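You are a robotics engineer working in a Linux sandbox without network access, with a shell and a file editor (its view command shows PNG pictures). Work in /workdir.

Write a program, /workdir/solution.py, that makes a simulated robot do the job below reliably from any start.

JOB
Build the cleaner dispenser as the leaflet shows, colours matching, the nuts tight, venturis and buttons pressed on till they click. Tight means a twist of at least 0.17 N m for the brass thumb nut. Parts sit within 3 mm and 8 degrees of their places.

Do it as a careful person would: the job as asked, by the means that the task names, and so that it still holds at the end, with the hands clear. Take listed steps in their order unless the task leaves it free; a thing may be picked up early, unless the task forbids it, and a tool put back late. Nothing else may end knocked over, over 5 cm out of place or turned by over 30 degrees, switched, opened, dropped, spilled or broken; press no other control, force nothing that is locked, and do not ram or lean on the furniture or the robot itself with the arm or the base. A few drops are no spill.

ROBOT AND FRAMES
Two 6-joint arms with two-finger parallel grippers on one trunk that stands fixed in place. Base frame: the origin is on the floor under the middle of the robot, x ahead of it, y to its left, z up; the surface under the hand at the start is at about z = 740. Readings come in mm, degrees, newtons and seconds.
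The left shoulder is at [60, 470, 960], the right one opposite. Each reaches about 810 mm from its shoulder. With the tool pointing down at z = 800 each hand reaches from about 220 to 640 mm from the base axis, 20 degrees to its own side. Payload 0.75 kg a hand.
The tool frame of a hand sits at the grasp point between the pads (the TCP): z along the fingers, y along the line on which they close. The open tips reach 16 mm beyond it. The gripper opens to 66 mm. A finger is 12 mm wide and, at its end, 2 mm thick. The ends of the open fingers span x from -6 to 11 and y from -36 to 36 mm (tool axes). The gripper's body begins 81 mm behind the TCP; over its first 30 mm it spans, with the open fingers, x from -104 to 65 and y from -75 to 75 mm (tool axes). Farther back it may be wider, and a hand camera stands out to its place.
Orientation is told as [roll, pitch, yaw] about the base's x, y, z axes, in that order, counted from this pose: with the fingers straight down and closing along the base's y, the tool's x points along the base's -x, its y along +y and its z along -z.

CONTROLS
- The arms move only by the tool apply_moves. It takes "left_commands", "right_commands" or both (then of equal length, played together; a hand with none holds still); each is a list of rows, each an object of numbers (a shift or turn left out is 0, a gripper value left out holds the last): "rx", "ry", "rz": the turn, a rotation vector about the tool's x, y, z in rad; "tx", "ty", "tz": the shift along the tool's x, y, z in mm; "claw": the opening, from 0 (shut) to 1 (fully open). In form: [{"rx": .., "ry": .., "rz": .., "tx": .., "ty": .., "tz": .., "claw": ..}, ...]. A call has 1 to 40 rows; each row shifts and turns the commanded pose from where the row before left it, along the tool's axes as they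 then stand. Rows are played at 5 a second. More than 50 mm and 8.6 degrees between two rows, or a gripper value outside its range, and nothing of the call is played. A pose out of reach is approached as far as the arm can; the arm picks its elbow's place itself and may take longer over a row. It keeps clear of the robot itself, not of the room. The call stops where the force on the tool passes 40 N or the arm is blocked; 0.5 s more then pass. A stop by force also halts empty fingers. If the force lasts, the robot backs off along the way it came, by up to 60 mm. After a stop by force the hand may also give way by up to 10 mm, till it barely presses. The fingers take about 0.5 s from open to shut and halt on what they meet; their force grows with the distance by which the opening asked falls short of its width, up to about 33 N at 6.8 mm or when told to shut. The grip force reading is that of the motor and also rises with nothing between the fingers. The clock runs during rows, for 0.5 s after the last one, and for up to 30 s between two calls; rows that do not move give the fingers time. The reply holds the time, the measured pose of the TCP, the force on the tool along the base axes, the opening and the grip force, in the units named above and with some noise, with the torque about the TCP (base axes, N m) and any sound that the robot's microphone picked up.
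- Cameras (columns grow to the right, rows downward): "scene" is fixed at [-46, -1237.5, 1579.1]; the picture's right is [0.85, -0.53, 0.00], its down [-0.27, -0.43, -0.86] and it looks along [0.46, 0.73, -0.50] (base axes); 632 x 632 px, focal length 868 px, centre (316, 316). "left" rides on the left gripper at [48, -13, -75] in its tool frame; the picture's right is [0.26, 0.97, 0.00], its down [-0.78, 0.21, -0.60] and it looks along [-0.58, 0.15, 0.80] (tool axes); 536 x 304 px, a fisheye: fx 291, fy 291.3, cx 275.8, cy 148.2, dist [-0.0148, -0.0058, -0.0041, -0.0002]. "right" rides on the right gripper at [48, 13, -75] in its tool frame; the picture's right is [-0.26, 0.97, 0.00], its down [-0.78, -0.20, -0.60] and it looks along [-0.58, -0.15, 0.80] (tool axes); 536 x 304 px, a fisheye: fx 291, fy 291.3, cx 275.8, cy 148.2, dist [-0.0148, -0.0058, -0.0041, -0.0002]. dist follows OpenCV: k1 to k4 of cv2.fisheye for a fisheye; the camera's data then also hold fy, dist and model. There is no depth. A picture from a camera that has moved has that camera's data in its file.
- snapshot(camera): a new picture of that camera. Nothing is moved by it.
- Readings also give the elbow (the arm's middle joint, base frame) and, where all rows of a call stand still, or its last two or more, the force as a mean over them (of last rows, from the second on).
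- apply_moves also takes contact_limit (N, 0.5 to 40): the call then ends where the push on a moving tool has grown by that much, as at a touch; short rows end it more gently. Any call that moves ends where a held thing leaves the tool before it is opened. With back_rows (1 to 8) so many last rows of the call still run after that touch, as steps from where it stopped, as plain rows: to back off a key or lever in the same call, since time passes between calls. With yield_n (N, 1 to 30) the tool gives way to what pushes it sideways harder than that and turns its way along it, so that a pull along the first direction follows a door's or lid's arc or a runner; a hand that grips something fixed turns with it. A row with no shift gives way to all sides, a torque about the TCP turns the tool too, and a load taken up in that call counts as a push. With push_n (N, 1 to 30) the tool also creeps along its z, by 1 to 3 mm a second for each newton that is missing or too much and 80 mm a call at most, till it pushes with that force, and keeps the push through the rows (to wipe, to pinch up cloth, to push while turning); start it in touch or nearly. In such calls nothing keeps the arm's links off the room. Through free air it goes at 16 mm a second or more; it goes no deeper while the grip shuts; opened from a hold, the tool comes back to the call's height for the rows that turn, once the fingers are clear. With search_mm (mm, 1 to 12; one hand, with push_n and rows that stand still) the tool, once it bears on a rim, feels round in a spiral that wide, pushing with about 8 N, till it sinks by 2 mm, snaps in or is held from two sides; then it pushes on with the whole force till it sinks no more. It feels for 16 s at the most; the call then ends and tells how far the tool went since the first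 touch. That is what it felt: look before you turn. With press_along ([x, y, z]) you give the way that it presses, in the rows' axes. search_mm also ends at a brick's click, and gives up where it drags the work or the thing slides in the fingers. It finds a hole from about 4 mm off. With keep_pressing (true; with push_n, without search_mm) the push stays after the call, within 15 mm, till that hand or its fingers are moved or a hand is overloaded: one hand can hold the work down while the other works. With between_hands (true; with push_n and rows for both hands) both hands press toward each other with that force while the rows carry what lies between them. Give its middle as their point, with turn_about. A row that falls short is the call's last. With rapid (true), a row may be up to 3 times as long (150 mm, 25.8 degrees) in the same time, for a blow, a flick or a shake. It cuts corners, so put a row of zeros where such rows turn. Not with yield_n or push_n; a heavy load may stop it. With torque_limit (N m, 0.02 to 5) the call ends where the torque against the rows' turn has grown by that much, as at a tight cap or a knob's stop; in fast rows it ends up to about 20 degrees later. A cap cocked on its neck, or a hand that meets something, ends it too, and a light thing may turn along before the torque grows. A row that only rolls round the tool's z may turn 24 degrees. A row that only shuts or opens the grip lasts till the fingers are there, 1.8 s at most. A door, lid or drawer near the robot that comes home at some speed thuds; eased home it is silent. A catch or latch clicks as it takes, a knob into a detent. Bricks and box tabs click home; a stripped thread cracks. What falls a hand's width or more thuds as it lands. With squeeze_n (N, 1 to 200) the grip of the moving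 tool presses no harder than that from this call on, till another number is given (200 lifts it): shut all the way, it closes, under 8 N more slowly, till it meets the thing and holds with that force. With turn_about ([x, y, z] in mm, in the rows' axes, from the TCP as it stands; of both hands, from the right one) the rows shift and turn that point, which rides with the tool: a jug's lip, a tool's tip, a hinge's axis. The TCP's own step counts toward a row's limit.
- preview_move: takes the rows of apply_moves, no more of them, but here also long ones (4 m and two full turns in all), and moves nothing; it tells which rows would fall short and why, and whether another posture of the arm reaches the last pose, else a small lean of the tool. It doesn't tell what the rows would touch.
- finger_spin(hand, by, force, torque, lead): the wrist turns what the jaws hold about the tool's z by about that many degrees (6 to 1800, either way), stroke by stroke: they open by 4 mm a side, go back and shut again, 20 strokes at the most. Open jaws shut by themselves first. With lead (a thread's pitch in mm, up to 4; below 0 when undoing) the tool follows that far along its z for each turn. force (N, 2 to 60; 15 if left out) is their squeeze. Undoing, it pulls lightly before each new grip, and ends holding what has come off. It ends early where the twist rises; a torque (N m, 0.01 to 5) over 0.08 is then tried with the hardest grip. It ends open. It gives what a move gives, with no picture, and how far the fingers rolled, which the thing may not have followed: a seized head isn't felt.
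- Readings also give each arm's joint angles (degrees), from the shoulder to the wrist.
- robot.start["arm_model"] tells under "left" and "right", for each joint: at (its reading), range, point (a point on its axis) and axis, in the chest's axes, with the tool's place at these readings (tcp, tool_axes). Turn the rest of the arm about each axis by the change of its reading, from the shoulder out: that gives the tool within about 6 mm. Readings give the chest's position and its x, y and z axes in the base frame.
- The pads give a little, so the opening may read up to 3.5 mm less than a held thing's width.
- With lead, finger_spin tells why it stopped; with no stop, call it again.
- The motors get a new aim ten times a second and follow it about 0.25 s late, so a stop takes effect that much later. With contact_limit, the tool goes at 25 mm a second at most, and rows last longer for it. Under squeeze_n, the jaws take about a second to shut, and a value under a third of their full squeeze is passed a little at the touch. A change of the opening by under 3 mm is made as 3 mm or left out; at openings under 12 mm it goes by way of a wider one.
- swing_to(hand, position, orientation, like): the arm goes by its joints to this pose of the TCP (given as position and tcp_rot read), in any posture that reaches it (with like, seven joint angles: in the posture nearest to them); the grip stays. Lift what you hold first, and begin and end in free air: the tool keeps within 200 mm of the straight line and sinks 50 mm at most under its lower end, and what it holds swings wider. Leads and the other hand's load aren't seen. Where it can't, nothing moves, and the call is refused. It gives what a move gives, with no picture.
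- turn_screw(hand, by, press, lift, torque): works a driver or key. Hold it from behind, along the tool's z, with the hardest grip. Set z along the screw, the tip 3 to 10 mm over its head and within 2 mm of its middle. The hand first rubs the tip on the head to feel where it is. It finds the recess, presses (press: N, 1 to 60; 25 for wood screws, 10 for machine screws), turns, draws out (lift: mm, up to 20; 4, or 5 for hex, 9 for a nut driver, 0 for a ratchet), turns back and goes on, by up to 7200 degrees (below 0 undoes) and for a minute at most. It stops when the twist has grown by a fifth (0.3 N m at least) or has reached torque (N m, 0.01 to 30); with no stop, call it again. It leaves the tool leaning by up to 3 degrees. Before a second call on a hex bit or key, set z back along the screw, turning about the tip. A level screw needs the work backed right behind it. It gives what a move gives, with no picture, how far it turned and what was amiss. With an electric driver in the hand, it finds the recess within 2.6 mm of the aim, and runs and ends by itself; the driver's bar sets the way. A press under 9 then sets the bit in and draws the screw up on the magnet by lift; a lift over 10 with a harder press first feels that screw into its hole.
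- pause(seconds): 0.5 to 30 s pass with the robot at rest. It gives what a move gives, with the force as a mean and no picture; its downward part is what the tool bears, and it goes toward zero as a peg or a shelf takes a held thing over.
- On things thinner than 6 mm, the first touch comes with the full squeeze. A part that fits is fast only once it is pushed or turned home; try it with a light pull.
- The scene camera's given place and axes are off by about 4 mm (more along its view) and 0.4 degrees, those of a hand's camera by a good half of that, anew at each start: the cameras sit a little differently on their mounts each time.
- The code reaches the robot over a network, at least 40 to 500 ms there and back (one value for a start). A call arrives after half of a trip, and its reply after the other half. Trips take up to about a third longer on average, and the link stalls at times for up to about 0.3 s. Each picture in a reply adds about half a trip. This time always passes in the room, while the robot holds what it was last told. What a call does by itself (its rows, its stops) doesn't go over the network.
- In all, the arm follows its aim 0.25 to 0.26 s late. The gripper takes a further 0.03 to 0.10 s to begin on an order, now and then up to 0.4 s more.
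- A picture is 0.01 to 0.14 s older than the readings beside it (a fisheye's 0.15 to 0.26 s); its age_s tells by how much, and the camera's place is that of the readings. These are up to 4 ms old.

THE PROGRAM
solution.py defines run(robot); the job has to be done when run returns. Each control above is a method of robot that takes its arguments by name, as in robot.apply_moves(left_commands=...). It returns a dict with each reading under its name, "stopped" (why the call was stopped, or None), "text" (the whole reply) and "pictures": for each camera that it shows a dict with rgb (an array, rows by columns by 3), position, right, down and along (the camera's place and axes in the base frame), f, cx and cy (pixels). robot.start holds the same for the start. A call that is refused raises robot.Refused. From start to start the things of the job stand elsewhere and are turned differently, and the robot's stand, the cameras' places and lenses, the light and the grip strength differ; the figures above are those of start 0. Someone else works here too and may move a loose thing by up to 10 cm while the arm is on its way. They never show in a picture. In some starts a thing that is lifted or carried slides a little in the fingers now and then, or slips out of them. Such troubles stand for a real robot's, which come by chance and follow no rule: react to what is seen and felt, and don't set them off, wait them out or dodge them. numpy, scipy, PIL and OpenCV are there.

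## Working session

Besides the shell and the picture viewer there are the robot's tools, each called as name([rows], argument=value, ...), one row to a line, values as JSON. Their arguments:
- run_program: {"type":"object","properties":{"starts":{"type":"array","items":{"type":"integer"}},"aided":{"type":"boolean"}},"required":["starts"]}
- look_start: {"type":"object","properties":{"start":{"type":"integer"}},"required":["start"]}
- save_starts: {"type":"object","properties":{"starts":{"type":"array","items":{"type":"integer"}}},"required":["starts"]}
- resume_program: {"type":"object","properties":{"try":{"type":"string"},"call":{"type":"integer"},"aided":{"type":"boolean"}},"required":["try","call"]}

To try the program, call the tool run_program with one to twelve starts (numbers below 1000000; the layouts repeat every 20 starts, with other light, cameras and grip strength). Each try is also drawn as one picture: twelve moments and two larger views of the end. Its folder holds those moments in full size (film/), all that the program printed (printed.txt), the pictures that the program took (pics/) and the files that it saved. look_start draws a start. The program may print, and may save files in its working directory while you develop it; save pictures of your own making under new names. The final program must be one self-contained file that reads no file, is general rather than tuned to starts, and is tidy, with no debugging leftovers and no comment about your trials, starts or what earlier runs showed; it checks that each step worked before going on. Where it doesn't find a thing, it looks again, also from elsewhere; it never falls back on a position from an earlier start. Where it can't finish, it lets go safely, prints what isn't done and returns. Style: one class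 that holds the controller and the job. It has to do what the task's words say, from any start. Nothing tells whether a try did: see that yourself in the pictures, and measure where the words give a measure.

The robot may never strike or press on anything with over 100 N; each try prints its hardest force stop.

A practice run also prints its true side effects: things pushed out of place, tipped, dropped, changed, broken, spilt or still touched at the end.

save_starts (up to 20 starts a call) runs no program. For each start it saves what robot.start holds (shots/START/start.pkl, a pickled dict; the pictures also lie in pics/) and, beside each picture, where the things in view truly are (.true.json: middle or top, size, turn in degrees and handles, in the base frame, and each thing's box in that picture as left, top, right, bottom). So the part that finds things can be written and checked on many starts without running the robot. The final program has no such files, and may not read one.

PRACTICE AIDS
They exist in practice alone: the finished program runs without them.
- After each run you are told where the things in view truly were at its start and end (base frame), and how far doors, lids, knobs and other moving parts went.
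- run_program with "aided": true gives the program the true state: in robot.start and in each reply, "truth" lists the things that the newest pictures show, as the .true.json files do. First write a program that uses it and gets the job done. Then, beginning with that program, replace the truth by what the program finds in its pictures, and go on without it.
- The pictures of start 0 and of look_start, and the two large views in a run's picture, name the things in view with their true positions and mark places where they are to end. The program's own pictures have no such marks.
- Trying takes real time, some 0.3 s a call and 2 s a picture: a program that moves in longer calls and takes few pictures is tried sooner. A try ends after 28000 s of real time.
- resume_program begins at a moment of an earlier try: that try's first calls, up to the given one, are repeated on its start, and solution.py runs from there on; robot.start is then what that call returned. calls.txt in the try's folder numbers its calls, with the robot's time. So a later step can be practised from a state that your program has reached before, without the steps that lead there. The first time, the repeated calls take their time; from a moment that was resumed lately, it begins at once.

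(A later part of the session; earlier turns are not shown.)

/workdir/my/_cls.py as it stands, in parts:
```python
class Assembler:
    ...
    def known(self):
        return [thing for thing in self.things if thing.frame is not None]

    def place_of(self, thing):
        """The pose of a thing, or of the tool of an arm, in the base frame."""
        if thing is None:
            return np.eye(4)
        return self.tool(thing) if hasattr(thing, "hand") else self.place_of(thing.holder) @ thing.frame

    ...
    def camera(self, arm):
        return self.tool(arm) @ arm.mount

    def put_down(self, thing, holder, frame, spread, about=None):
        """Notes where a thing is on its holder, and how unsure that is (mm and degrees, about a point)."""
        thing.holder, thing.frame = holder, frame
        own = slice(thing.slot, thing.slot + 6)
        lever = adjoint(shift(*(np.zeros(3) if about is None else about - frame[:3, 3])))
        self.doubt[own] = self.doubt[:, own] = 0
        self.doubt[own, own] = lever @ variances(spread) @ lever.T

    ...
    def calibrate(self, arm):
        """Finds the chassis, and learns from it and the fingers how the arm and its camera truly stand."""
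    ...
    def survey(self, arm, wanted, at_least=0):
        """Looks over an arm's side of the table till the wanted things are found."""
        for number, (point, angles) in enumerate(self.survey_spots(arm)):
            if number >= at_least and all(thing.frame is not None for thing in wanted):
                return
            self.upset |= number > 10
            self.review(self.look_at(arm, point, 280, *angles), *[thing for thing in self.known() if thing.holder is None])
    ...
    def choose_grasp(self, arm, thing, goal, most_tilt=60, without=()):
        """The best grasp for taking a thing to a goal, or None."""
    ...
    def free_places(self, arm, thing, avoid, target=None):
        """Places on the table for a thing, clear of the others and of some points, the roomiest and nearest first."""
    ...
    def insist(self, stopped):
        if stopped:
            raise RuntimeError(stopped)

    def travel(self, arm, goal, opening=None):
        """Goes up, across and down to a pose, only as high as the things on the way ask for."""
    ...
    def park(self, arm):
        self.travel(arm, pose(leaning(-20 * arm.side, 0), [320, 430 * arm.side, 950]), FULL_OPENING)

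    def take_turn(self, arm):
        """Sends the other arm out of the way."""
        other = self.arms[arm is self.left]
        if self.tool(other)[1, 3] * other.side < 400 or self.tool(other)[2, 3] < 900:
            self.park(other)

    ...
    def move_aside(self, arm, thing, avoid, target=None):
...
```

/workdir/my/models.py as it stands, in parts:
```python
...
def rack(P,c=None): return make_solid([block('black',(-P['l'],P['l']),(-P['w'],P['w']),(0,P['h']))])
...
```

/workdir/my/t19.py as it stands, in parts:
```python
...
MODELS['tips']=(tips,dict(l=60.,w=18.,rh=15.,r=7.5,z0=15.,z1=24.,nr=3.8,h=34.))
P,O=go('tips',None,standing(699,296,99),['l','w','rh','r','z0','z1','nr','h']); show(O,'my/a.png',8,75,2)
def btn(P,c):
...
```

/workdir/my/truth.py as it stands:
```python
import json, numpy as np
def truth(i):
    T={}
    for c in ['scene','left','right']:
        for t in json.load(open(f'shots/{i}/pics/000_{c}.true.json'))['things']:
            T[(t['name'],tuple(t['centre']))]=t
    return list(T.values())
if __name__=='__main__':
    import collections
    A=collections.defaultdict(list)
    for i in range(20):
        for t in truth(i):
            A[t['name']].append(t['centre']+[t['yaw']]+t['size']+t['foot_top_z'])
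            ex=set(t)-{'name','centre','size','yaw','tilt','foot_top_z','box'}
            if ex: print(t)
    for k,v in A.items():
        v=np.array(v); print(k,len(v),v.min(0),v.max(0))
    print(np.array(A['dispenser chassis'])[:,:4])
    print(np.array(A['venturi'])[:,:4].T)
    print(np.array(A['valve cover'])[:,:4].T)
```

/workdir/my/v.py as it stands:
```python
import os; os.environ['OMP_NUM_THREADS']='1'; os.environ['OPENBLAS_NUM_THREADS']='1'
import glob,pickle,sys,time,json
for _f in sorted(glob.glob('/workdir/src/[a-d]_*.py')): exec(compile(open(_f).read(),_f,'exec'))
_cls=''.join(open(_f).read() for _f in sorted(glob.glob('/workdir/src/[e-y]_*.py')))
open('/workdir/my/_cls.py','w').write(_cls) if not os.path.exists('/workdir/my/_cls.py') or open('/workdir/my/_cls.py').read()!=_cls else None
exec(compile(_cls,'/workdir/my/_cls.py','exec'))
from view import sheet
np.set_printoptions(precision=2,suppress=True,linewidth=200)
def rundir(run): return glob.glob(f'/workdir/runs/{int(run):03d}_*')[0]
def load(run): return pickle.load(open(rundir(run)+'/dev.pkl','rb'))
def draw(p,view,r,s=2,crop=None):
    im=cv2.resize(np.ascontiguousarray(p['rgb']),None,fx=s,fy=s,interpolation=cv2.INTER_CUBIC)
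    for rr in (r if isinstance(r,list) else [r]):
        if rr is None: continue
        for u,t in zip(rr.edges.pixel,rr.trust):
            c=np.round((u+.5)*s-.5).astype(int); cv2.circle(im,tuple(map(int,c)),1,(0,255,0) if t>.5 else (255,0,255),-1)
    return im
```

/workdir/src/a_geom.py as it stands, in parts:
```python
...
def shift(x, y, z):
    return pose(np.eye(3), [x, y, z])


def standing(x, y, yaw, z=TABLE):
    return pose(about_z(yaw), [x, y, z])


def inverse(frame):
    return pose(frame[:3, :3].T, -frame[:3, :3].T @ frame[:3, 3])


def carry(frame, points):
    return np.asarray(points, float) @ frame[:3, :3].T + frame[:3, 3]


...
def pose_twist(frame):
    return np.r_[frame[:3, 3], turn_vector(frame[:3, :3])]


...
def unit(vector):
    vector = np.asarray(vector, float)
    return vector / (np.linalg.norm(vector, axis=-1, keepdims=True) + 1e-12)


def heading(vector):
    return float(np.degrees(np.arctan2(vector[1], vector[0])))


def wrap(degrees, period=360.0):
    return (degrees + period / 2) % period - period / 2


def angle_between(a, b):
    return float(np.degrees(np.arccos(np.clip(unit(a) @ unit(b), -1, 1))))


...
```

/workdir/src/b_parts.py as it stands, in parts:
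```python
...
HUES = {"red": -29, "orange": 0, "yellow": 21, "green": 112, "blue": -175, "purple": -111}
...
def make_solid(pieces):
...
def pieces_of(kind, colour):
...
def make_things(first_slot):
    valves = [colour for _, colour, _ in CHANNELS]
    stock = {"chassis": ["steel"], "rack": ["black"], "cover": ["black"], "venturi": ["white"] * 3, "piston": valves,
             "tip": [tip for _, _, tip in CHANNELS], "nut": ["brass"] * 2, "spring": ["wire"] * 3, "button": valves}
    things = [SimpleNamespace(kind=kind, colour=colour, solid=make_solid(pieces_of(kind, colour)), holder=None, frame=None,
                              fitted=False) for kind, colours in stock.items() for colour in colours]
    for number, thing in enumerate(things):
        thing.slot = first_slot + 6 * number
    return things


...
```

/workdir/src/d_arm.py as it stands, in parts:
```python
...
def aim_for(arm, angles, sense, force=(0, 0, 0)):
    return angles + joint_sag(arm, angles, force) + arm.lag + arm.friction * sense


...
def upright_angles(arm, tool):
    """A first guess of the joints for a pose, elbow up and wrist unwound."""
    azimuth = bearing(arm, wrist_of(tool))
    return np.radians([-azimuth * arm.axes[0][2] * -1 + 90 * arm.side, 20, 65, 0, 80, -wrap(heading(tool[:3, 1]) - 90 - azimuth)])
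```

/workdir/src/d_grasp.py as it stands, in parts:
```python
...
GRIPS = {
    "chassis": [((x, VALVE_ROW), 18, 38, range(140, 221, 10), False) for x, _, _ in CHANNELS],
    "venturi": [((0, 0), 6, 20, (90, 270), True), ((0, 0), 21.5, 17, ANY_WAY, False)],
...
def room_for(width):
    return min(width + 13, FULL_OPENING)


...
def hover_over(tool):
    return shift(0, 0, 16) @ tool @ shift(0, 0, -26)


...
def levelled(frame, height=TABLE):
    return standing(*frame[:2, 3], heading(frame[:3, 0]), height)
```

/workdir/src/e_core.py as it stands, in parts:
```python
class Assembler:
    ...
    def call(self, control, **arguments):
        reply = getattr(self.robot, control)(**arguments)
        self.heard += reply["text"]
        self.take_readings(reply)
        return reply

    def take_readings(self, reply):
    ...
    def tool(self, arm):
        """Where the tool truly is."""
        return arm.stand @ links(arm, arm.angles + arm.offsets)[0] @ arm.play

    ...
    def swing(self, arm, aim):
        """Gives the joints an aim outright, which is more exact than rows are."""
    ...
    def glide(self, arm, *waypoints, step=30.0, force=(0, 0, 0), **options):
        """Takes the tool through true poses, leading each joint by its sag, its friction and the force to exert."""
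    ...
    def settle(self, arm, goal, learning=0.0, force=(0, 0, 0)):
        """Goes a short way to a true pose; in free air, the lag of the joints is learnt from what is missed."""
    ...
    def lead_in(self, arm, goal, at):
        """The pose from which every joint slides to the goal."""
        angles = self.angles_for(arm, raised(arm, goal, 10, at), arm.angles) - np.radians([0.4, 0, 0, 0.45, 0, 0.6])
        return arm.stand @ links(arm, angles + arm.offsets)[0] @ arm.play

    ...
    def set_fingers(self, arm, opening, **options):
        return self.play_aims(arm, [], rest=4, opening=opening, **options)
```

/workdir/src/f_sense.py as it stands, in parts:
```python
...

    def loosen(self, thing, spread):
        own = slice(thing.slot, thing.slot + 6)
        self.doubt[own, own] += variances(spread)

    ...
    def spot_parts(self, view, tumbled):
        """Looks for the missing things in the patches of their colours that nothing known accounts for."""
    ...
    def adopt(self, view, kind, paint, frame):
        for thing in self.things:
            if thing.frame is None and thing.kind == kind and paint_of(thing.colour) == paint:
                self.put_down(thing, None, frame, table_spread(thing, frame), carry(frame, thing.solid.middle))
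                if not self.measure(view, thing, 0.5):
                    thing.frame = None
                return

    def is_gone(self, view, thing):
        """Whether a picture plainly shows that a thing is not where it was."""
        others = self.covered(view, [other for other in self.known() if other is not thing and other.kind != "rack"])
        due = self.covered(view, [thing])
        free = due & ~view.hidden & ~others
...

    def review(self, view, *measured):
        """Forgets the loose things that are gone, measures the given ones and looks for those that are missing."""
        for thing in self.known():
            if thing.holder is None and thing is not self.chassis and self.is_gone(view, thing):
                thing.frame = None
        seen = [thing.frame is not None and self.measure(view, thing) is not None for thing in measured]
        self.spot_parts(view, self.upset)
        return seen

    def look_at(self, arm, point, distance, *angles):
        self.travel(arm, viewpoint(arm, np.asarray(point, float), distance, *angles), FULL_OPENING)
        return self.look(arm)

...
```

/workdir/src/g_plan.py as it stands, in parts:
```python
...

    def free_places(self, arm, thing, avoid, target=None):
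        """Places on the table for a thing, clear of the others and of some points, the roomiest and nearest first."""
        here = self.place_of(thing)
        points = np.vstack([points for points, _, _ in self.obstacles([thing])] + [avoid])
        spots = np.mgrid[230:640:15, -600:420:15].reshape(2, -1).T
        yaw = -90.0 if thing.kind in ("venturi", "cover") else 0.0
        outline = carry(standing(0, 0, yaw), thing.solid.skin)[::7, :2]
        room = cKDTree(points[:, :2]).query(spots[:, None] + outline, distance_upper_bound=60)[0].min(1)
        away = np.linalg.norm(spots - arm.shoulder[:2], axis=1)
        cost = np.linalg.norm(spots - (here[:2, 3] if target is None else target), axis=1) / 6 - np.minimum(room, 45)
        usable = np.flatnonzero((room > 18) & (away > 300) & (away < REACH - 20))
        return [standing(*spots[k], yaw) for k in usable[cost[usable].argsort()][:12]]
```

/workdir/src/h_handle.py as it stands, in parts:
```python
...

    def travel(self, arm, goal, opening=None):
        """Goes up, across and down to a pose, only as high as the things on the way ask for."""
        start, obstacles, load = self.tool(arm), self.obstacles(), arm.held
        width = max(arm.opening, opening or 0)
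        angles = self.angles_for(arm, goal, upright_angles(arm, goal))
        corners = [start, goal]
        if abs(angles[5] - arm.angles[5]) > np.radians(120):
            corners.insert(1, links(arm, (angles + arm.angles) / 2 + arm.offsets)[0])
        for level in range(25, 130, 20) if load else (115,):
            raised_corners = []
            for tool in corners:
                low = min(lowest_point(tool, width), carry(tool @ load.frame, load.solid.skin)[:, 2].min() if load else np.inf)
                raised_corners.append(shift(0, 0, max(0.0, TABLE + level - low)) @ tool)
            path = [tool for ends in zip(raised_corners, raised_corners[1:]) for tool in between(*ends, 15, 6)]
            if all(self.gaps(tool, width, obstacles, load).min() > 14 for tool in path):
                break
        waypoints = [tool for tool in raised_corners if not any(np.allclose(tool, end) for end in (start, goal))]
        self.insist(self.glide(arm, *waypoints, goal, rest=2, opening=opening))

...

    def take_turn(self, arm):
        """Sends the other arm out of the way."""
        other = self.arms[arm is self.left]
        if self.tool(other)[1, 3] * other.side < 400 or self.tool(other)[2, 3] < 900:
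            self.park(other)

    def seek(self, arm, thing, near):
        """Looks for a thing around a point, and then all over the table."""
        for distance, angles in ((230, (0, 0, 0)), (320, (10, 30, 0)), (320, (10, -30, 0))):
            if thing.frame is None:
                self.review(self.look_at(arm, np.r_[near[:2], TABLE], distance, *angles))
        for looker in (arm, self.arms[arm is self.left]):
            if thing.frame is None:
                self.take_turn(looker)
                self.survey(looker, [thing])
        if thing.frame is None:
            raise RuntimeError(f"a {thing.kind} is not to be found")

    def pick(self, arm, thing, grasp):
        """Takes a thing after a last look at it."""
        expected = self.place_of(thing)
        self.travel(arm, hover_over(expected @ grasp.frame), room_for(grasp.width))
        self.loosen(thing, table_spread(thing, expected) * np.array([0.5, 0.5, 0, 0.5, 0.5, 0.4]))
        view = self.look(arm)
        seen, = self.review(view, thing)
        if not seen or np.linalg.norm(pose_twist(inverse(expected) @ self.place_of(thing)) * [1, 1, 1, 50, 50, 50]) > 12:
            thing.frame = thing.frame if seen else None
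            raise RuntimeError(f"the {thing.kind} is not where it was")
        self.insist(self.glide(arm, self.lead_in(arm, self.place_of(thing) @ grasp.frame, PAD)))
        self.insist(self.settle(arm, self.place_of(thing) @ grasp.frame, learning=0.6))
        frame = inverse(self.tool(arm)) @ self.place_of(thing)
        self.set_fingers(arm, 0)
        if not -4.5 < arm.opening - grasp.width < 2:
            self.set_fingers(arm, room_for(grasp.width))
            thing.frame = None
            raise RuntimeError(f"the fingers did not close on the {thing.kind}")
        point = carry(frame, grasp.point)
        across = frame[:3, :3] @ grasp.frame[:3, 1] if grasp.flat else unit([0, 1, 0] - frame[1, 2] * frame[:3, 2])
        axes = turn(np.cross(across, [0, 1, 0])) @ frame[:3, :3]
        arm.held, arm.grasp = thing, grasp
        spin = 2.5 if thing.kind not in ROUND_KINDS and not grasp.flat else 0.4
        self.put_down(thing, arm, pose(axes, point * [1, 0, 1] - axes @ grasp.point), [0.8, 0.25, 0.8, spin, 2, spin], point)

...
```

```bash
cd /workdir; python3 - <<'E'
s=open('src/d_arm.py').read()
s=s.replace("np.radians([-azimuth * arm.axes[0][2] * -1 + 90 * arm.side, 20, 65, 0, 80, -wrap(heading(tool[:3, 1]) - 90 - azimuth)])","np.radians([-arm.side * azimuth, 20, 65, 0, 80, arm.side * wrap(heading(tool[:3, 1]) - 90 - azimuth)])")
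open('src/d_arm.py','w').write(s)
E
cat > src/i_job.py <<'E'
    # ------------------------------------------------------------ making room

    def nearer_arm(self, thing):
        return min(self.arms, key=lambda arm: np.linalg.norm(self.place_of(thing)[:2, 3] - arm.shoulder[:2]))

    def swept(self, thing, goal):
        """The points that a thing passes over on its way to a goal."""
        start = self.place_of(thing)
        change = wrap(heading(goal[:3, 0]) - heading(start[:3, 0]))
        return np.vstack([carry(standing(*start[:2, 3] + share * (goal - start)[:2, 3], heading(start[:3, 0]) + share * change),
                                thing.solid.skin[::3]) for share in np.linspace(0, 1, 12)])

    def in_the_way(self, zone, margin, mover):
        tree = cKDTree(zone[:, :2])
        return [thing for thing in self.known() if thing.holder is None and thing.kind not in ("chassis", "rack") and thing is not mover
                and tree.query(carry(thing.frame, thing.solid.skin)[:, :2])[0].min() < margin]

    def clear_way(self, mover, goal, margin):
        """Puts aside whatever a thing would meet on its way to a goal."""
        zone = self.swept(mover, goal)
        while blockers := self.in_the_way(zone, margin, mover):
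            thing = min(blockers, key=lambda blocker: blocker.frame[0, 3])
            arm = self.left if thing.kind in LEFT_HAND_KINDS else self.right
            self.take_turn(arm)
            self.move_aside(arm, thing, zone)

    def draw_chassis_near(self):
        """Drags the chassis by a valve to where both arms reach it from above."""
        arm, chassis = self.right, self.chassis
        self.clear_way(chassis, BUILD_PLACE, 14)
        self.take_turn(arm)
        grasp = self.choose_grasp(arm, chassis, BUILD_PLACE)
        self.travel(arm, shift(0, 0, 15) @ hover_over(chassis.frame @ grasp.frame), room_for(grasp.width))
        self.measure(self.look(arm), chassis)
        self.insist(self.glide(arm, self.lead_in(arm, chassis.frame @ grasp.frame, PAD)))
        self.settle(arm, chassis.frame @ grasp.frame)
        self.set_fingers(arm, 0)
        for _ in range(4):
            start, goal = self.tool(arm), BUILD_PLACE @ inverse(chassis.frame) @ self.tool(arm)
            way = (goal - start)[:3, 3]
            if np.linalg.norm(way) < 10 and angle_between(chassis.frame[:3, 0], BUILD_PLACE[:3, 0]) < 5:
                break
            self.glide(arm, goal, step=15, force=DRAG_FORCE * unit(way), rest=3)
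            moved = levelled(self.tool(arm) @ inverse(start) @ chassis.frame)
            self.put_down(chassis, None, moved, [4, 4, 0.1, 0.05, 0.05, 5], carry(moved, grasp.point))
            self.measure(self.look(arm), chassis)
        self.swing(arm, aim_for(arm, arm.angles, 0))
        self.set_fingers(arm, room_for(grasp.width))
        self.glide(arm, shift(0, 0, 25) @ self.tool(arm), shift(0, 0, 50) @ hover_over(self.tool(arm)), step=15, rest=2)
        self.put_down(chassis, None, levelled(chassis.frame), [3, 3, 0.1, 0.05, 0.05, 2])
        self.measure(self.look(arm), chassis)

    def get_ready(self):
        for arm in self.arms:
            self.swing(arm, aim_for(arm, arm.angles, 0))
            self.park(arm)
        for arm in self.arms:
            self.take_turn(arm)
            self.calibrate(arm)
            self.survey(arm, [thing for thing in self.things if (thing.kind in LEFT_HAND_KINDS) == (arm is self.left)], 3)
E
cat >> src/b_parts.py <<'E'
LEFT_HAND_KINDS = ("venturi", "tip", "rack", "piston")
BUILD_PLACE = standing(297, -72, -90)
DRAG_FORCE = 6.0


E
cat > my/dev.py <<'E'
"""dev harness: logging, checkpoints, truth comparison"""
from v import *
import traceback,copy
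class Proxy:
    def __init__(s,robot,n=0): s._r=robot; s.n=n; s.start=robot.start; s.Refused=robot.Refused; s.truth={}; s.t=0
    def __getattr__(s,name):
        f=getattr(s._r,name)
        def g(**k):
            s.n+=1; r=f(**k); s.t=r.get('time',s.t); s.last=r
            if r.get('truth'): s.truth=r['truth']
            return r
        return g
def r1(x): return np.round(np.asarray(x,float),1).tolist()
def ps(F): return r1(np.r_[F[:3,3],heading(F[:3,0]),angle_between(F[:3,2],UP)])
class Dev(Assembler):
    pics=None; verbose=1
    def log(s,*a): print(f'[{s.robot.n} {s.robot.t:.0f}s]',*a,flush=True)
    def call(s,control,**k):
        r=super().call(control,**k)
        odd=[l for l in r['text'].split('\n') if any(w in l.lower() for w in('click','sound','thud','crack','stopped','left the','reach','heard','sank','roll','twist'))]
        if odd or r['stopped']: s.log(control,'|',r['stopped'],'|',' / '.join(odd)[:400])
        if control=='snapshot': s._p=r['pictures'][k['camera']]
        return r
    def look(s,arm):
        v=super().look(arm); v.rec=dict(s._p,cam=arm.hand,tag=str(s.robot.n),C=s.camera(arm),mount=arm.mount,opening=arm.opening,balance=v.balance,angles=arm.angles,fits=[],things=[(t.kind,t.colour,s.place_of(t)) for t in s.known()]); s.pics.append(v.rec); return v
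    def measure(s,view,thing,*a):
        b=s.place_of(thing); bt=s.tool(view.arm); r=super().measure(view,thing,*a)
        if r: view.rec['fits'].append((r.edges.pixel,r.trust)); view.rec['C']=s.camera(view.arm)
        if s.verbose>1: 
            c=lambda T,F:carry(inverse(T)@F,thing.solid.middle)
            s.log('  see',len(s.pics)-1,thing.kind,thing.colour,None if r is None else (round(r.quality,2),round(r.support),round(r.surprise,1)),'d(tool)',r1(c(s.tool(view.arm),s.place_of(thing))-c(bt,b)))
        return r
    def pick(s,arm,thing,grasp):
        s.log('pick',arm.hand,thing.kind,thing.colour,ps(s.place_of(thing)),'tilt',grasp.tilt,'w',grasp.width,'cost',round(grasp.cost,1)); super().pick(arm,thing,grasp); s.log('  held',arm.opening,'pt',r1(carry(thing.frame,grasp.point)))
    def set_down(s,arm,place): s.log('set_down',ps(place)); t=arm.held; super().set_down(arm,place); s.log('  lies',t.frame is not None and ps(t.frame))
    def save(s,name):
        st={k:v for k,v in vars(s).items() if k not in('robot','pics','_p')}
        pickle.dump((s.robot.n,st),open(f'ck_{name}.pkl','wb')); s.log('CHECKPOINT',name)
    def truth(s,*kinds):
        for t in s.robot.truth if isinstance(s.robot.truth,list) else []:
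            if any(k in t['name'] for k in kinds): print('     T',t['name'],t['centre'],t.get('foot_top_z'),t.get('yaw'),t.get('tilt'))
def begin(robot,ck=None,cls=Dev):
    if ck is None: J=cls(Proxy(robot))
    else:
        n,st=pickle.load(open(rundir(ck[0])+f'/ck_{ck[1]}.pkl','rb')); J=cls.__new__(cls); J.__dict__.update(st); J.robot=Proxy(robot,n)
        for t in J.things: t.solid=make_solid(pieces_of(t.kind,t.colour))
    J.pics=[]; return J
def guarded(J,f):
    t0=time.time()
    try: f()
    except Exception: traceback.print_exc(file=sys.stdout)
    J.log('real',round(time.time()-t0),'cpu',round(time.process_time()))
    pickle.dump(dict(pics=J.pics,start=J.robot.start),open('dev.pkl','wb'))
E
cat > my/view.py <<'E'
import sys,pickle,numpy as np,cv2
from PIL import Image
def sheet(ims,cols,scale=1,name='my/a.png',labels=None):
    ims=[cv2.resize(np.ascontiguousarray(i),None,fx=scale,fy=scale,interpolation=cv2.INTER_CUBIC) for i in ims]
    H=max(i.shape[0] for i in ims);W=max(i.shape[1] for i in ims)
    rows=(len(ims)+cols-1)//cols; o=np.zeros((rows*H,cols*W,3),np.uint8)
    for k,i in enumerate(ims):
        if labels: cv2.putText(i,str(labels[k]),(4,14),0,.5,(255,255,0),1,cv2.LINE_AA)
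        o[k//cols*H:k//cols*H+i.shape[0],k%cols*W:k%cols*W+i.shape[1]]=i
    Image.fromarray(o).save(name if name.startswith('/') else '/workdir/'+name)
if __name__=='__main__':
    # RUN "[idx]" cols scale [crop] [nofit]
    import glob
    D=pickle.load(open(glob.glob(f'/workdir/runs/{int(sys.argv[1]):03d}_*')[0]+'/dev.pkl','rb'))['pics']
    ix=[i%len(D) for i in eval(sys.argv[2]) if i<len(D)]; s=float(sys.argv[4]); ims=[]
    for i in ix:
        im=cv2.resize(np.ascontiguousarray(D[i]['rgb']),None,fx=s,fy=s,interpolation=cv2.INTER_CUBIC)
        if 'nofit' not in sys.argv:
            for px,tr in D[i].get('fits',[]):
                for u,t in zip(px,tr): cv2.circle(im,tuple(map(int,np.round((u+.5)*s-.5))),0 if s<1.5 else 1,(0,255,0) if t>.5 else (255,0,255),-1)
        if 'crop' in sys.argv: im=im[:int(200*s),int(160*s):int(390*s)]
        ims.append(im)
    sheet(ims,int(sys.argv[3]),1,labels=[f"{i} {D[i].get('tag','')}" for i in ix])
E
cat > solution.py <<'E'
import sys; sys.path.insert(0,'/workdir/my')
from dev import *
def run(robot):
    J=begin(robot)
    def f():
        J.get_ready(); J.save('ready')
        for t in J.things: print(t.kind,t.colour,t.frame is not None and ps(t.frame))
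        J.verbose=2
        J.draw_chassis_near(); J.save('drawn'); print(ps(J.chassis.frame))
    guarded(J,f)
E
cat > my/mock.py <<'E'
"""planner check over the 20 layouts, no simulation"""
from dev import *
from truth import truth
KIND={'chassis':'chassis','cover':'cover','venturi':'venturi','piston':'piston','tip':'tip','spring':'spring','button':'button'}
def layout(i,cls=Dev):
    S=pickle.load(open(f'/workdir/shots/{i}/start.pkl','rb')); J=cls(SimpleNamespace(start=S,n=0,t=0))
    for t in truth(i):
        w=t['name'].split(); kind=w[-1]; F=standing(*t['centre'][:2],t['yaw'],743 if kind=='tip' else 740)
        F=F@shift(8,-2,0) if kind=='chassis' else F@shift(0,7,0) if kind=='venturi' else F
        for th in J.things:
            if th.kind==kind and th.frame is None and (th.colour==w[0] or w[0] not in HUES): th.frame=F; break
    tips=[t for t in J.known() if t.kind=='tip']
    if len(tips)==3: J.rack.frame=standing(*np.mean([t.frame[:2,3] for t in tips],0),heading(tips[0].frame[:3,0]))
    return J
E
python3 - <<'E'
import sys; sys.path.insert(0,'/workdir/my')
from mock import *
for i in range(20):
    J=layout(i); t0=time.time(); g=J.choose_grasp(J.right,J.chassis,BUILD_PLACE); z=J.swept(J.chassis,BUILD_PLACE); out=[]
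    for t in J.in_the_way(z,14,J.chassis):
        arm=J.left if t.kind in LEFT_HAND_KINDS else J.right
        pl=J.free_places(arm,t,z)[0]; gg=J.choose_grasp(arm,t,pl); out.append((t.kind,ps(t.frame)[:2],ps(pl)[:2],gg and (gg.tilt,gg.width,round(gg.cost))))
        if gg: t.frame=pl
    print(i,[t.kind for t in J.things if t.frame is None and t.kind!='nut'],g and (g.tilt,g.point[0],round(g.cost)),out,round(time.time()-t0,1))
E
```

```text
0 ['button'] (24, np.float64(0.0), 6) [('venturi', [398.0, 61.5], [320.0, 135.0], (0, 20, 2))] 0.2
1 ['button'] (32, np.float64(68.0), 15) [('spring', [362.0, -127.0], [365.0, -270.0], (0, 16.4, 0)), ('spring', [407.0, -221.0], [425.0, -255.0], (0, 16.4, 0)), ('button', [410.0, -171.0], [290.0, -270.0], (0, 30.7, 0))] 0.3
2 ['button'] (28, np.float64(68.0), 12) [] 0.1
3 ['button'] None [('spring', [328.0, -165.0], [335.0, -270.0], (0, 16.4, 0))] 0.2
4 ['button'] (20, np.float64(68.0), 7) [('spring', [376.0, -225.0], [380.0, -270.0], (0, 16.4, 0))] 0.2
5 ['button'] (36, np.float64(68.0), 17) [('spring', [390.0, -191.0], [395.0, -270.0], (0, 16.4, 0)), ('button', [402.0, -144.0], [320.0, -270.0], (0, 30.7, 0))] 0.3
6 ['button'] (16, np.float64(68.0), 4) [] 0.1
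7 ['button'] (8, np.float64(68.0), 1) [('venturi', [386.0, 73.6], [365.0, 135.0], (0, 20, 2))] 0.2
8 ['button'] (16, np.float64(68.0), 4) [('spring', [403.0, -150.0], [410.0, -270.0], (0, 16.4, 0)), ('button', [537.0, -219.0], [545.0, -255.0], (0, 30.7, 0))] 0.3
9 ['button'] (28, np.float64(0.0), 9) [('venturi', [388.5, 3.4], [335.0, 135.0], (0, 20, 1)), ('venturi', [385.0, 72.2], [350.0, 210.0], (0, 20, 2))] 0.3
10 ['button'] (16, np.float64(68.0), 4) [('spring', [405.0, -120.0], [425.0, -255.0], (0, 16.4, 0)), ('spring', [350.0, -172.0], [350.0, -270.0], (0, 16.4, 0))] 0.3
11 ['button'] (16, np.float64(68.0), 3) [('spring', [361.0, -182.0], [425.0, -255.0], (0, 16.4, 0))] 0.2
12 ['button'] (8, np.float64(68.0), 1) [('button', [532.0, -203.0], [545.0, -240.0], (0, 30.7, 0))] 0.2
13 ['button'] (12, np.float64(68.0), 2) [('venturi', [368.0, 86.5], [365.0, 165.0], (0, 20, 2))] 0.2
14 ['button'] (36, np.float64(0.0), 14) [('spring', [409.0, -219.0], [470.0, -240.0], (0, 16.4, 0))] 0.2
15 ['button'] (16, np.float64(68.0), 4) [('venturi', [366.0, 85.4], [350.0, 150.0], (0, 20, 2)), ('spring', [418.0, -190.0], [335.0, -270.0], (0, 16.4, 0))] 0.3
16 ['button'] (8, np.float64(68.0), 1) [('button', [416.0, -223.0], [455.0, -255.0], (0, 30.7, 0))] 0.2
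17 ['button'] (0, np.float64(68.0), 0) [] 0.1
18 ['button'] (8, np.float64(68.0), 1) [('spring', [390.0, -217.0], [335.0, -270.0], (0, 16.4, 0))] 0.2
19 ['button'] (20, np.float64(68.0), 7) [('spring', [391.0, -168.0], [335.0, -270.0], (0, 16.4, 0))] 0.2
```

```bash
cd /workdir; python3 - <<'E'
s=open('src/d_grasp.py').read()
s=s.replace("range(140, 221, 10)","[*range(-40, 41, 10), *range(140, 221, 10)]")
open('src/d_grasp.py','w').write(s)
s=open('src/g_plan.py').read()
s=s.replace('''    def free_places(''','''    def choose_arm(self, thing, goal):
        """The arm with the best grasp, and that grasp."""
        options = [(arm, self.choose_grasp(arm, thing, goal)) for arm in self.arms]
        return min(options, key=lambda option: option[1].cost if option[1] else np.inf)

    def free_places(''')
open('src/g_plan.py','w').write(s)
s=open('src/i_job.py').read()
s=s.replace('''        arm, chassis = self.right, self.chassis
        self.clear_way(chassis, BUILD_PLACE, 14)
        self.take_turn(arm)
        grasp = self.choose_grasp(arm, chassis, BUILD_PLACE)
''','''        chassis = self.chassis
        self.clear_way(chassis, BUILD_PLACE, 14)
        arm, grasp = self.choose_arm(chassis, BUILD_PLACE)
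        self.take_turn(arm)
''')
open('src/i_job.py','w').write(s)
E
python3 - <<'E'
import sys; sys.path.insert(0,'/workdir/my')
from mock import *
for i in range(20):
    J=layout(i); a,g=J.choose_arm(J.chassis,BUILD_PLACE); print(i,a.hand,g and (g.tilt,float(g.point[0]),round(g.cost)),end='; ')
E
```

```text
0 right (24, 0.0, 6); 1 left (24, -68.0, 8); 2 left (20, -68.0, 7); 3 left (24, -68.0, 8); 4 left (16, -68.0, 4); 5 left (32, -68.0, 12); 6 right (16, 68.0, 4); 7 right (8, 68.0, 1); 8 right (16, 68.0, 4); 9 right (28, 0.0, 9); 10 right (16, 68.0, 4); 11 right (16, 68.0, 3); 12 right (8, 68.0, 1); 13 right (12, 68.0, 2); 14 left (24, -68.0, 7); 15 right (16, 68.0, 4); 16 right (8, 68.0, 1); 17 right (0, 68.0, 0); 18 right (8, 68.0, 1); 19 right (20, 68.0, 7); 
```

run_program(starts=[4], aided=true)

```text
start 4: the program ran to its end; ended at 127 s after 57 calls; force stops 0; side effects: none; picture: runs/019_start4/film.png
truly, at the start (base frame, mm): dispenser chassis middle [520.0, -13.0, 771.0], turned -81.0 degrees; red piston middle [558.0, 241.0, 770.0], turned 121.0 degrees; yellow metering tip middle [705.0, 256.0, 758.0], turned 99.0 degrees; return spring middle [463.0, -244.0, 751.0], turned 70.0 degrees; blue piston middle [611.0, 349.0, 770.0], turned 93.0 degrees; purple metering tip middle [693.0, 335.0, 758.0], turned 99.0 degrees; return spring middle [376.0, -225.0, 751.0], turned 54.0 degrees; green piston middle [618.0, 216.0, 770.0], turned 65.0 degrees; orange metering tip middle [699.0, 296.0, 758.0], turned 99.0 degrees; return spring middle [384.0, -339.0, 751.0], turned 129.0 degrees; valve cover middle [693.0, -371.0, 747.0], turned -82.0 degrees; venturi middle [359.0, 134.0, 756.0], turned -51.0 degrees;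 red push button middle [510.0, -384.0, 749.0], turned 101.0 degrees; venturi middle [462.0, 236.0, 756.0], turned -111.0 degrees; blue push button middle [597.0, -285.0, 749.0], turned 76.0 degrees; venturi middle [503.0, 306.0, 756.0], turned -84.0 degrees
truly, at the end (base frame, mm): dispenser chassis middle [520.0, -13.0, 771.0], turned -81.0 degrees; red piston middle [558.0, 241.0, 770.0], turned 121.0 degrees; yellow metering tip middle [705.0, 256.0, 758.0], turned 99.0 degrees; return spring middle [463.0, -244.0, 751.0], turned 70.0 degrees; blue piston middle [611.0, 349.0, 770.0], turned 93.0 degrees; purple metering tip middle [693.0, 335.0, 758.0], turned 99.0 degrees; return spring middle [362.0, -268.0, 751.0], turned 54.0 degrees; green piston middle [618.0, 216.0, 770.0], turned 65.0 degrees; orange metering tip middle [699.0, 296.0, 758.0], turned 99.0 degrees; return spring middle [384.0, -339.0, 751.0], turned 129.0 degrees; valve cover middle [693.0, -371.0, 747.0], turned -82.0 degrees; venturi middle [359.0, 134.0, 756.0], turned -51.0 degrees; red push button middle [510.0, -384.0, 749.0], turned 101.0 degrees; venturi middle [462.0, 236.0, 756.0], turned -111.0 degrees; blue push button middle [597.0, -285.0, 749.0], turned 76.0 degrees; venturi middle [503.0, 306.0, 756.0], turned -84.0 degrees
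62.9, 238.3, 740.0, -0.0, 0.0]
piston blue [616.4, 346.8, 740.0, -0.0, 0.0]
piston green [624.1, 213.4, 740.0, 0.0, 0.0]
tip yellow [711.0, 253.1, 742.9, -0.0, 0.0]
tip purple [698.5, 332.9, 742.9, -0.0, 0.0]
tip orange [704.8, 293.0, 742.9, -0.0, 0.0]
nut brass [589.8, -212.1, 740.0, 0.0, 0.0]
nut brass [603.6, -373.7, 740.0, -0.0, 0.0]
spring wire [387.8, -340.7, 740.0, -0.0, 0.0]
spring wire [379.7, -227.3, 740.0, 0.0, 0.0]
spring wire [466.5, -245.7, 740.0, -0.0, 0.0]
button red [514.5, -386.2, 740.0, -0.0, 0.0]
button blue [601.9, -288.1, 740.0, -0.0, 0.0]
button green [423.9, -223.2, 740.0, -0.0, 0.0]
[41 97s] pick right spring wire [379.7, -227.3, 740.0, 0.0, 0.0] tilt 0 w 16.4 cost 0.0
[43 103s]   see 17 spring wire (0.61, 34, 0.4) d(tool) [-1.0, -0.1, 0.0]
[47 110s]   held 15.7 pt [4.9, 0.0, 11.6]
[47 110s] set_down [365.0, -270.0, 740.0, 0.0, 0.0]
[49 112s]   see 18 spring wire (0.67, 30, 1.0) d(tool) [0.3, -0.1, -0.5]
[55 122s]   see 19 spring wire (0.68, 36, 0.4) d(tool) [-0.1, 0.0, 0.3]
[55 122s]   lies [366.6, -270.0, 740.0, -0.3, 0.0]
[55 122s] pick right button green [423.9, -223.2, 740.0, -0.0, 0.0] tilt 0 w 30.7 cost 0.0
[57 127s]   see 20 button green (0.81, 63, 0.1) d(tool) [0.4, -0.1, -0.1]
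Traceback (most recent call last):
  File "/workdir/my/dev.py", line 50, in guarded
    try: f()
         ~^^
  File "solution.py", line 9, in f
    J.draw_chassis_near(); J.save('drawn'); print(ps(J.chassis.frame))
    ~~~~~~~~~~~~~~~~~~~^^
  File "/workdir/my/_cls.py", line 576, in draw_chassis_near
    self.clear_way(chassis, BUILD_PLACE, 14)
    ~~~~~~~~~~~~~~^^^^^^^^^^^^^^^^^^^^^^^^^^
  File "/workdir/my/_cls.py", line 571, in clear_way
    self.move_aside(arm, thing, zone)
    ~~~~~~~~~~~~~~~^^^^^^^^^^^^^^^^^^
  File "/workdir/my/_cls.py", line 543, in move_aside
    self.pick(arm, thing, grasp)
    ~~~~~~~~~^^^^^^^^^^^^^^^^^^^
  File "/workdir/my/dev.py", line 34, in pick
    s.log('pick',arm.hand,thing.kind,thing.colour,ps(s.place_of(thing)),'tilt',grasp.tilt,'w',grasp.width,'cost',round(grasp.cost,1)); super().pick(arm,thing,grasp); s.log('  held',arm.opening,'pt',r1(carry(thing.frame,grasp.point)))
                                                                                                                                       ~~~~~~~~~~~~^^^^^^^^^^^^^^^^^
  File "/workdir/my/_cls.py", line 490, in pick
    raise RuntimeError(f"the {thing.kind} is not where it was")
RuntimeError: the button is not where it was
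[57 127s] real 98 cpu 10
```

```bash
cd /workdir; python3 my/view.py 19 "[17,18,19,20]" 2 1.2; cat runs/019*/calls.txt | tail -18 | cut -c1-150
```

```text
40 97.2 s apply_moves
41 97.7 s snapshot
42 103.0 s apply_moves
43 103.3 s snapshot
44 105.5 s apply_moves
45 106.6 s swing_to
46 107.9 s pause
47 109.8 s apply_moves
48 112.5 s apply_moves
49 112.9 s snapshot
50 114.7 s apply_moves
51 115.9 s swing_to
52 117.3 s pause
53 119.1 s apply_moves
54 121.8 s apply_moves
55 122.1 s snapshot
56 126.8 s apply_moves
57 127.2 s snapshot
```

View /workdir/my/a.png

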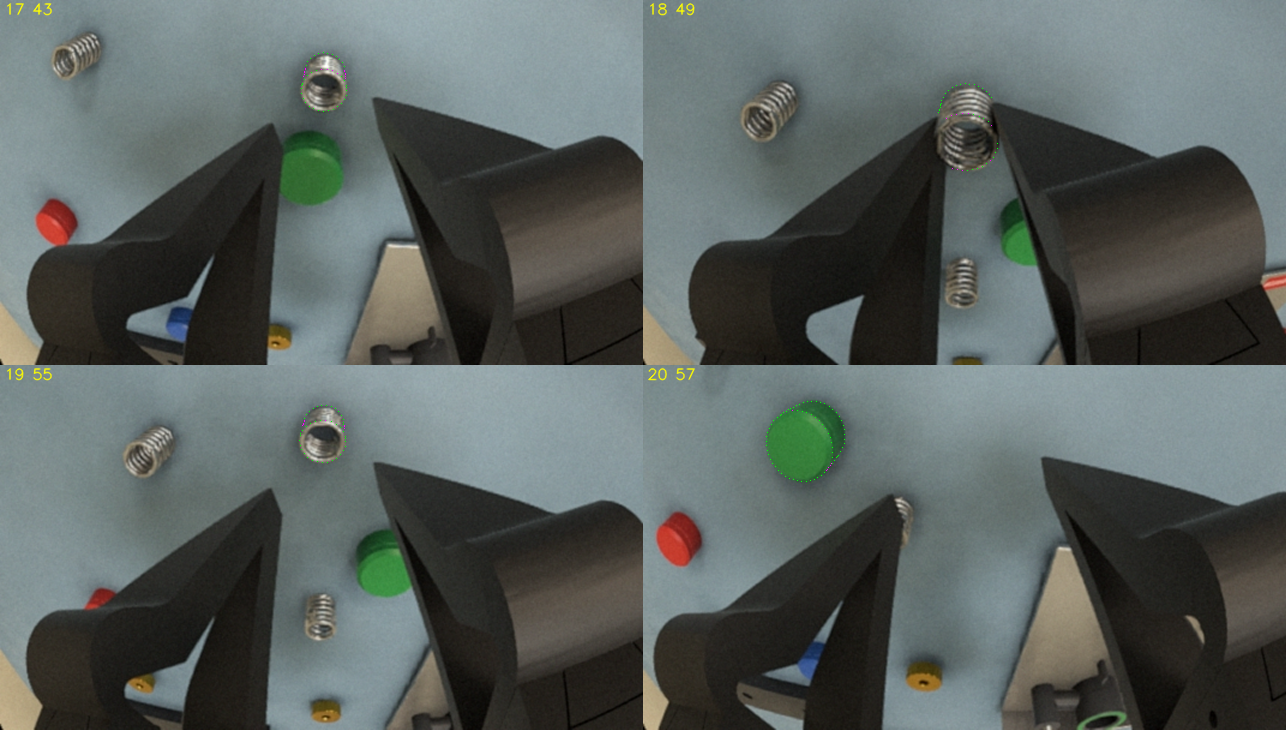

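```bash
cd /workdir; python3 - <<'E'
s=open('src/h_handle.py').read()
s=s.replace('''        view = self.look(arm)
        seen, = self.review(view, thing)
        if not seen or np.linalg.norm(pose_twist(inverse(expected) @ self.place_of(thing)) * [1, 1, 1, 50, 50, 50]) > 12:
            thing.frame = thing.frame if seen else None
            raise RuntimeError(f"the {thing.kind} is not where it was")
''','''        self.review(self.look(arm), thing, needed=True)
        if thing.frame is None or np.linalg.norm(pose_twist(inverse(expected) @ self.place_of(thing)) * [1, 1, 1, 50, 50, 50]) > 12:
            raise RuntimeError(f"the {thing.kind} is not where it was")
''')
s=s.replace('''    def seek(self, arm, thing, near):
        """Looks for a thing around a point, and then all over the table."""
        for distance, angles in ((230, (0, 0, 0)), (320, (10, 30, 0)), (320, (10, -30, 0))):
            if thing.frame is None:
                self.review(self.look_at(arm, np.r_[near[:2], TABLE], distance, *angles))
''','''    def seek(self, thing):
        """Looks for a missing thing around where it last was, and then all over the table."""
        arm = self.arm_for(thing)
        for distance, angles in ((230, (0, 0, 0)), (320, (10, 30, 0)), (320, (10, -30, 0))):
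            if thing.frame is None and thing.last is not None:
                self.take_turn(arm)
                self.review(self.look_at(arm, np.r_[thing.last[:2], TABLE], distance, *angles))
''')
s=s.replace('''            thing.frame = None
            raise RuntimeError(f"the fingers did''','''            self.lose(thing)
            raise RuntimeError(f"the fingers did''')
s=s.replace('''    def take_turn(''','''    def arm_for(self, thing):
        return self.left if thing.kind in LEFT_HAND_KINDS else self.right

    def take_turn(''')
s=s.replace('''    def travel(''','''    def persist(self, step, *arguments):
        """Does a step, taking it up again after each setback."""
        for tries_left in range(7, -1, -1):
            try:
                return step(*arguments)
            except RuntimeError as setback:
                print(f"setback: {setback}")
                self.recover()
                if not tries_left:
                    raise

    def recover(self):
        """Notes what has slipped from the fingers and lifts the hands off the work."""
        for arm in self.arms:
            if arm.held and arm.opening < arm.grasp.width - 5:
                self.lose(arm.held)
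                arm.held, self.upset = None, True
            tool = self.tool(arm)
            if tool[2, 3] < TABLE + 110:
                self.glide(arm, shift(0, 0, 25) @ tool, step=15)

    def travel(''')
open('src/h_handle.py','w').write(s)
s=open('src/f_sense.py').read()
a=s.index('    def review('); b=s.index('    def look_at(')
s=s[:a]+'''    def review(self, view, *measured, needed=False):
        """Forgets the loose things that are gone, measures the given ones and looks for those that are missing."""
        for thing in self.known():
            if thing.holder is None and thing is not self.chassis and self.is_gone(view, thing):
                self.lose(thing)
        for thing in measured:
            if thing.frame is not None and not self.measure(view, thing) and needed:
                self.lose(thing)
        self.spot_parts(view, self.upset)

'''+s[b:]
s=s.replace('''    def loosen(''','''    def lose(self, thing):
        thing.last, thing.holder, thing.frame = self.place_of(thing)[:3, 3], None, None

    def loosen(''')
open('src/f_sense.py','w').write(s)
s=open('src/b_parts.py').read()
s=s.replace("fitted=False)","last=None, fitted=False)")
open('src/b_parts.py','w').write(s)
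s=open('src/e_core.py').read()
s=s.replace('''        reply = getattr(self.robot, control)(**arguments)
''','''        try:
            reply = getattr(self.robot, control)(**arguments)
        except self.robot.Refused as refusal:
            raise RuntimeError(f"{control} was refused: {refusal}") from refusal
''')
open('src/e_core.py','w').write(s)
s=open('src/i_job.py').read()
s=s.replace('''        zone = self.swept(mover, goal)
        while blockers := self.in_the_way(zone, margin, mover):
            thing = min(blockers, key=lambda blocker: blocker.frame[0, 3])
            arm = self.left if thing.kind in LEFT_HAND_KINDS else self.right
            self.take_turn(arm)
            self.move_aside(arm, thing, zone)
''','''        zone = self.swept(mover, goal)
        while True:
            for thing in self.things:
                self.seek(thing)
            blockers = self.in_the_way(zone, margin, mover)
            if not blockers:
                return
            thing = min(blockers, key=lambda blocker: blocker.frame[0, 3])
            self.take_turn(self.arm_for(thing))
            self.move_aside(self.arm_for(thing), thing, zone)
''')
a=s.index('    def nearer_arm'); b=s.index('    def swept'); s=s[:a]+s[b:]
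open('src/i_job.py','w').write(s)
s=open('my/dev.py').read()
s=s.replace("for t in J.things: t.solid=make_solid(pieces_of(t.kind,t.colour))","for t in J.things: t.solid=make_solid(pieces_of(t.kind,t.colour)); t.__dict__.setdefault('last',None)")
open('my/dev.py','w').write(s)
E
grep CHECK runs/019*/printed.txt
cat > solution.py <<'E'
import sys; sys.path.insert(0,'/workdir/my')
from dev import *
def run(robot):
    J=begin(robot,(19,'ready'))
    def f():
        J.verbose=2
        J.persist(J.draw_chassis_near); J.save('drawn'); print(ps(J.chassis.frame))
    guarded(J,f)
E
```

```text
[41 97s] CHECKPOINT ready
```

resume_program(try="019_start4", call=41, aided=true)

```text
start 4: the program ran to its end; ended at 173 s after 37 calls; force stops 0; side effects: none; picture: runs/020_start4/film.png
truly, at the start (base frame, mm): dispenser chassis middle [520.0, -13.0, 771.0], turned -81.0 degrees; red piston middle [558.0, 241.0, 770.0], turned 121.0 degrees; yellow metering tip middle [705.0, 256.0, 758.0], turned 99.0 degrees; return spring middle [463.0, -244.0, 751.0], turned 70.0 degrees; blue piston middle [611.0, 349.0, 770.0], turned 93.0 degrees; purple metering tip middle [693.0, 335.0, 758.0], turned 99.0 degrees; return spring middle [376.0, -225.0, 751.0], turned 54.0 degrees; green piston middle [618.0, 216.0, 770.0], turned 65.0 degrees; orange metering tip middle [699.0, 296.0, 758.0], turned 99.0 degrees; return spring middle [384.0, -339.0, 751.0], turned 129.0 degrees; valve cover middle [693.0, -371.0, 747.0], turned -82.0 degrees; venturi middle [359.0, 134.0, 756.0], turned -51.0 degrees; red push button middle [510.0, -384.0, 749.0], turned 101.0 degrees; venturi middle [462.0, 236.0, 756.0], turned -111.0 degrees; blue push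 button middle [597.0, -285.0, 749.0], turned 76.0 degrees; venturi middle [503.0, 306.0, 756.0], turned -84.0 degrees
truly, at the end (base frame, mm): dispenser chassis middle [370.0, -90.0, 771.0], turned -47.0 degrees; red piston middle [558.0, 241.0, 770.0], turned 121.0 degrees; yellow metering tip middle [705.0, 256.0, 758.0], turned 99.0 degrees; return spring middle [463.0, -244.0, 751.0], turned 70.0 degrees; blue piston middle [611.0, 349.0, 770.0], turned 93.0 degrees; purple metering tip middle [693.0, 335.0, 758.0], turned 99.0 degrees; return spring middle [361.0, -268.0, 751.0], turned 54.0 degrees; green piston middle [618.0, 216.0, 770.0], turned 65.0 degrees; orange metering tip middle [699.0, 296.0, 758.0], turned 99.0 degrees; return spring middle [384.0, -339.0, 751.0], turned 129.0 degrees; valve cover middle [693.0, -371.0, 747.0], turned -82.0 degrees; venturi middle [359.0, 134.0, 756.0], turned -51.0 degrees; red push button middle [510.0, -384.0, 749.0], turned 101.0 degrees; blue push button middle [597.0, -285.0, 749.0], turned 76.0 degrees; venturi middle [503.0, 306.0, 756.0], turned -84.0 degrees; green push button middle [433.0, -287.0, 749.0], turned 84.0 degrees
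[41 0s] pick right spring wire [379.7, -227.3, 740.0, 0.0, 0.0] tilt 0 w 16.4 cost 0.0
[43 103s]   see 0 spring wire (0.61, 33, 0.6) d(tool) [-1.1, -0.1, 0.1]
[47 110s]   held 15.7 pt [4.8, 0.0, 11.4]
[47 110s] set_down [365.0, -270.0, 740.0, 0.0, 0.0]
[49 112s]   see 1 spring wire (0.63, 28, 0.4) d(tool) [0.7, -0.1, 0.3]
[55 122s]   see 2 spring wire (0.75, 38, 0.7) d(tool) [0.0, 0.1, 0.5]
[55 122s]   lies [365.9, -269.8, 740.0, -0.2, 0.0]
[55 122s] pick right button green [424.0, -223.1, 740.0, -0.0, 0.0] tilt 0 w 30.7 cost 0.0
[57 127s]   see 3 button green (0.82, 64, 0.4) d(tool) [0.4, 0.2, -0.4]
setback: the button is not where it was
[61 140s]   see 4 chassis steel (0.78, 301, 0.7) d(tool) [0.3, 0.3, -0.1]
[67 152s]   see 5 chassis steel None d(tool) [0.0, 0.0, 0.0]
[69 156s]   see 6 chassis steel None d(tool) [0.0, 0.0, 0.0]
[71 159s]   see 7 chassis steel None d(tool) [0.0, 0.0, 0.0]
[73 163s]   see 8 chassis steel None d(tool) [0.0, 0.0, 0.0]
[78 172s]   see 9 chassis steel None d(tool) [0.0, 0.0, 0.0]
[78 172s] CHECKPOINT drawn
[304.1, -67.9, 740.0, -90.8, 0.0]
[78 172s] real 72 cpu 6
```

```bash
cd /workdir; python3 my/view.py 20 "[4,5,6,7,8,9]" 3 .8; tail -22 runs/020*/calls.txt | cut -c1-200
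```

```text
57 127.1 s snapshot
58 129.8 s apply_moves
59 134.5 s apply_moves
60 140.1 s apply_moves
61 140.4 s snapshot
62 142.9 s apply_moves
63 144.0 s swing_to
64 145.3 s pause
65 147.2 s apply_moves
66 152.4 s apply_moves
67 152.8 s snapshot
68 156.0 s apply_moves
69 156.4 s snapshot
70 159.4 s apply_moves
71 159.7 s snapshot
72 162.8 s apply_moves
73 163.1 s snapshot
74 165.0 s swing_to
75 166.4 s pause
76 168.7 s apply_moves
77 172.1 s apply_moves
78 172.5 s snapshot
```

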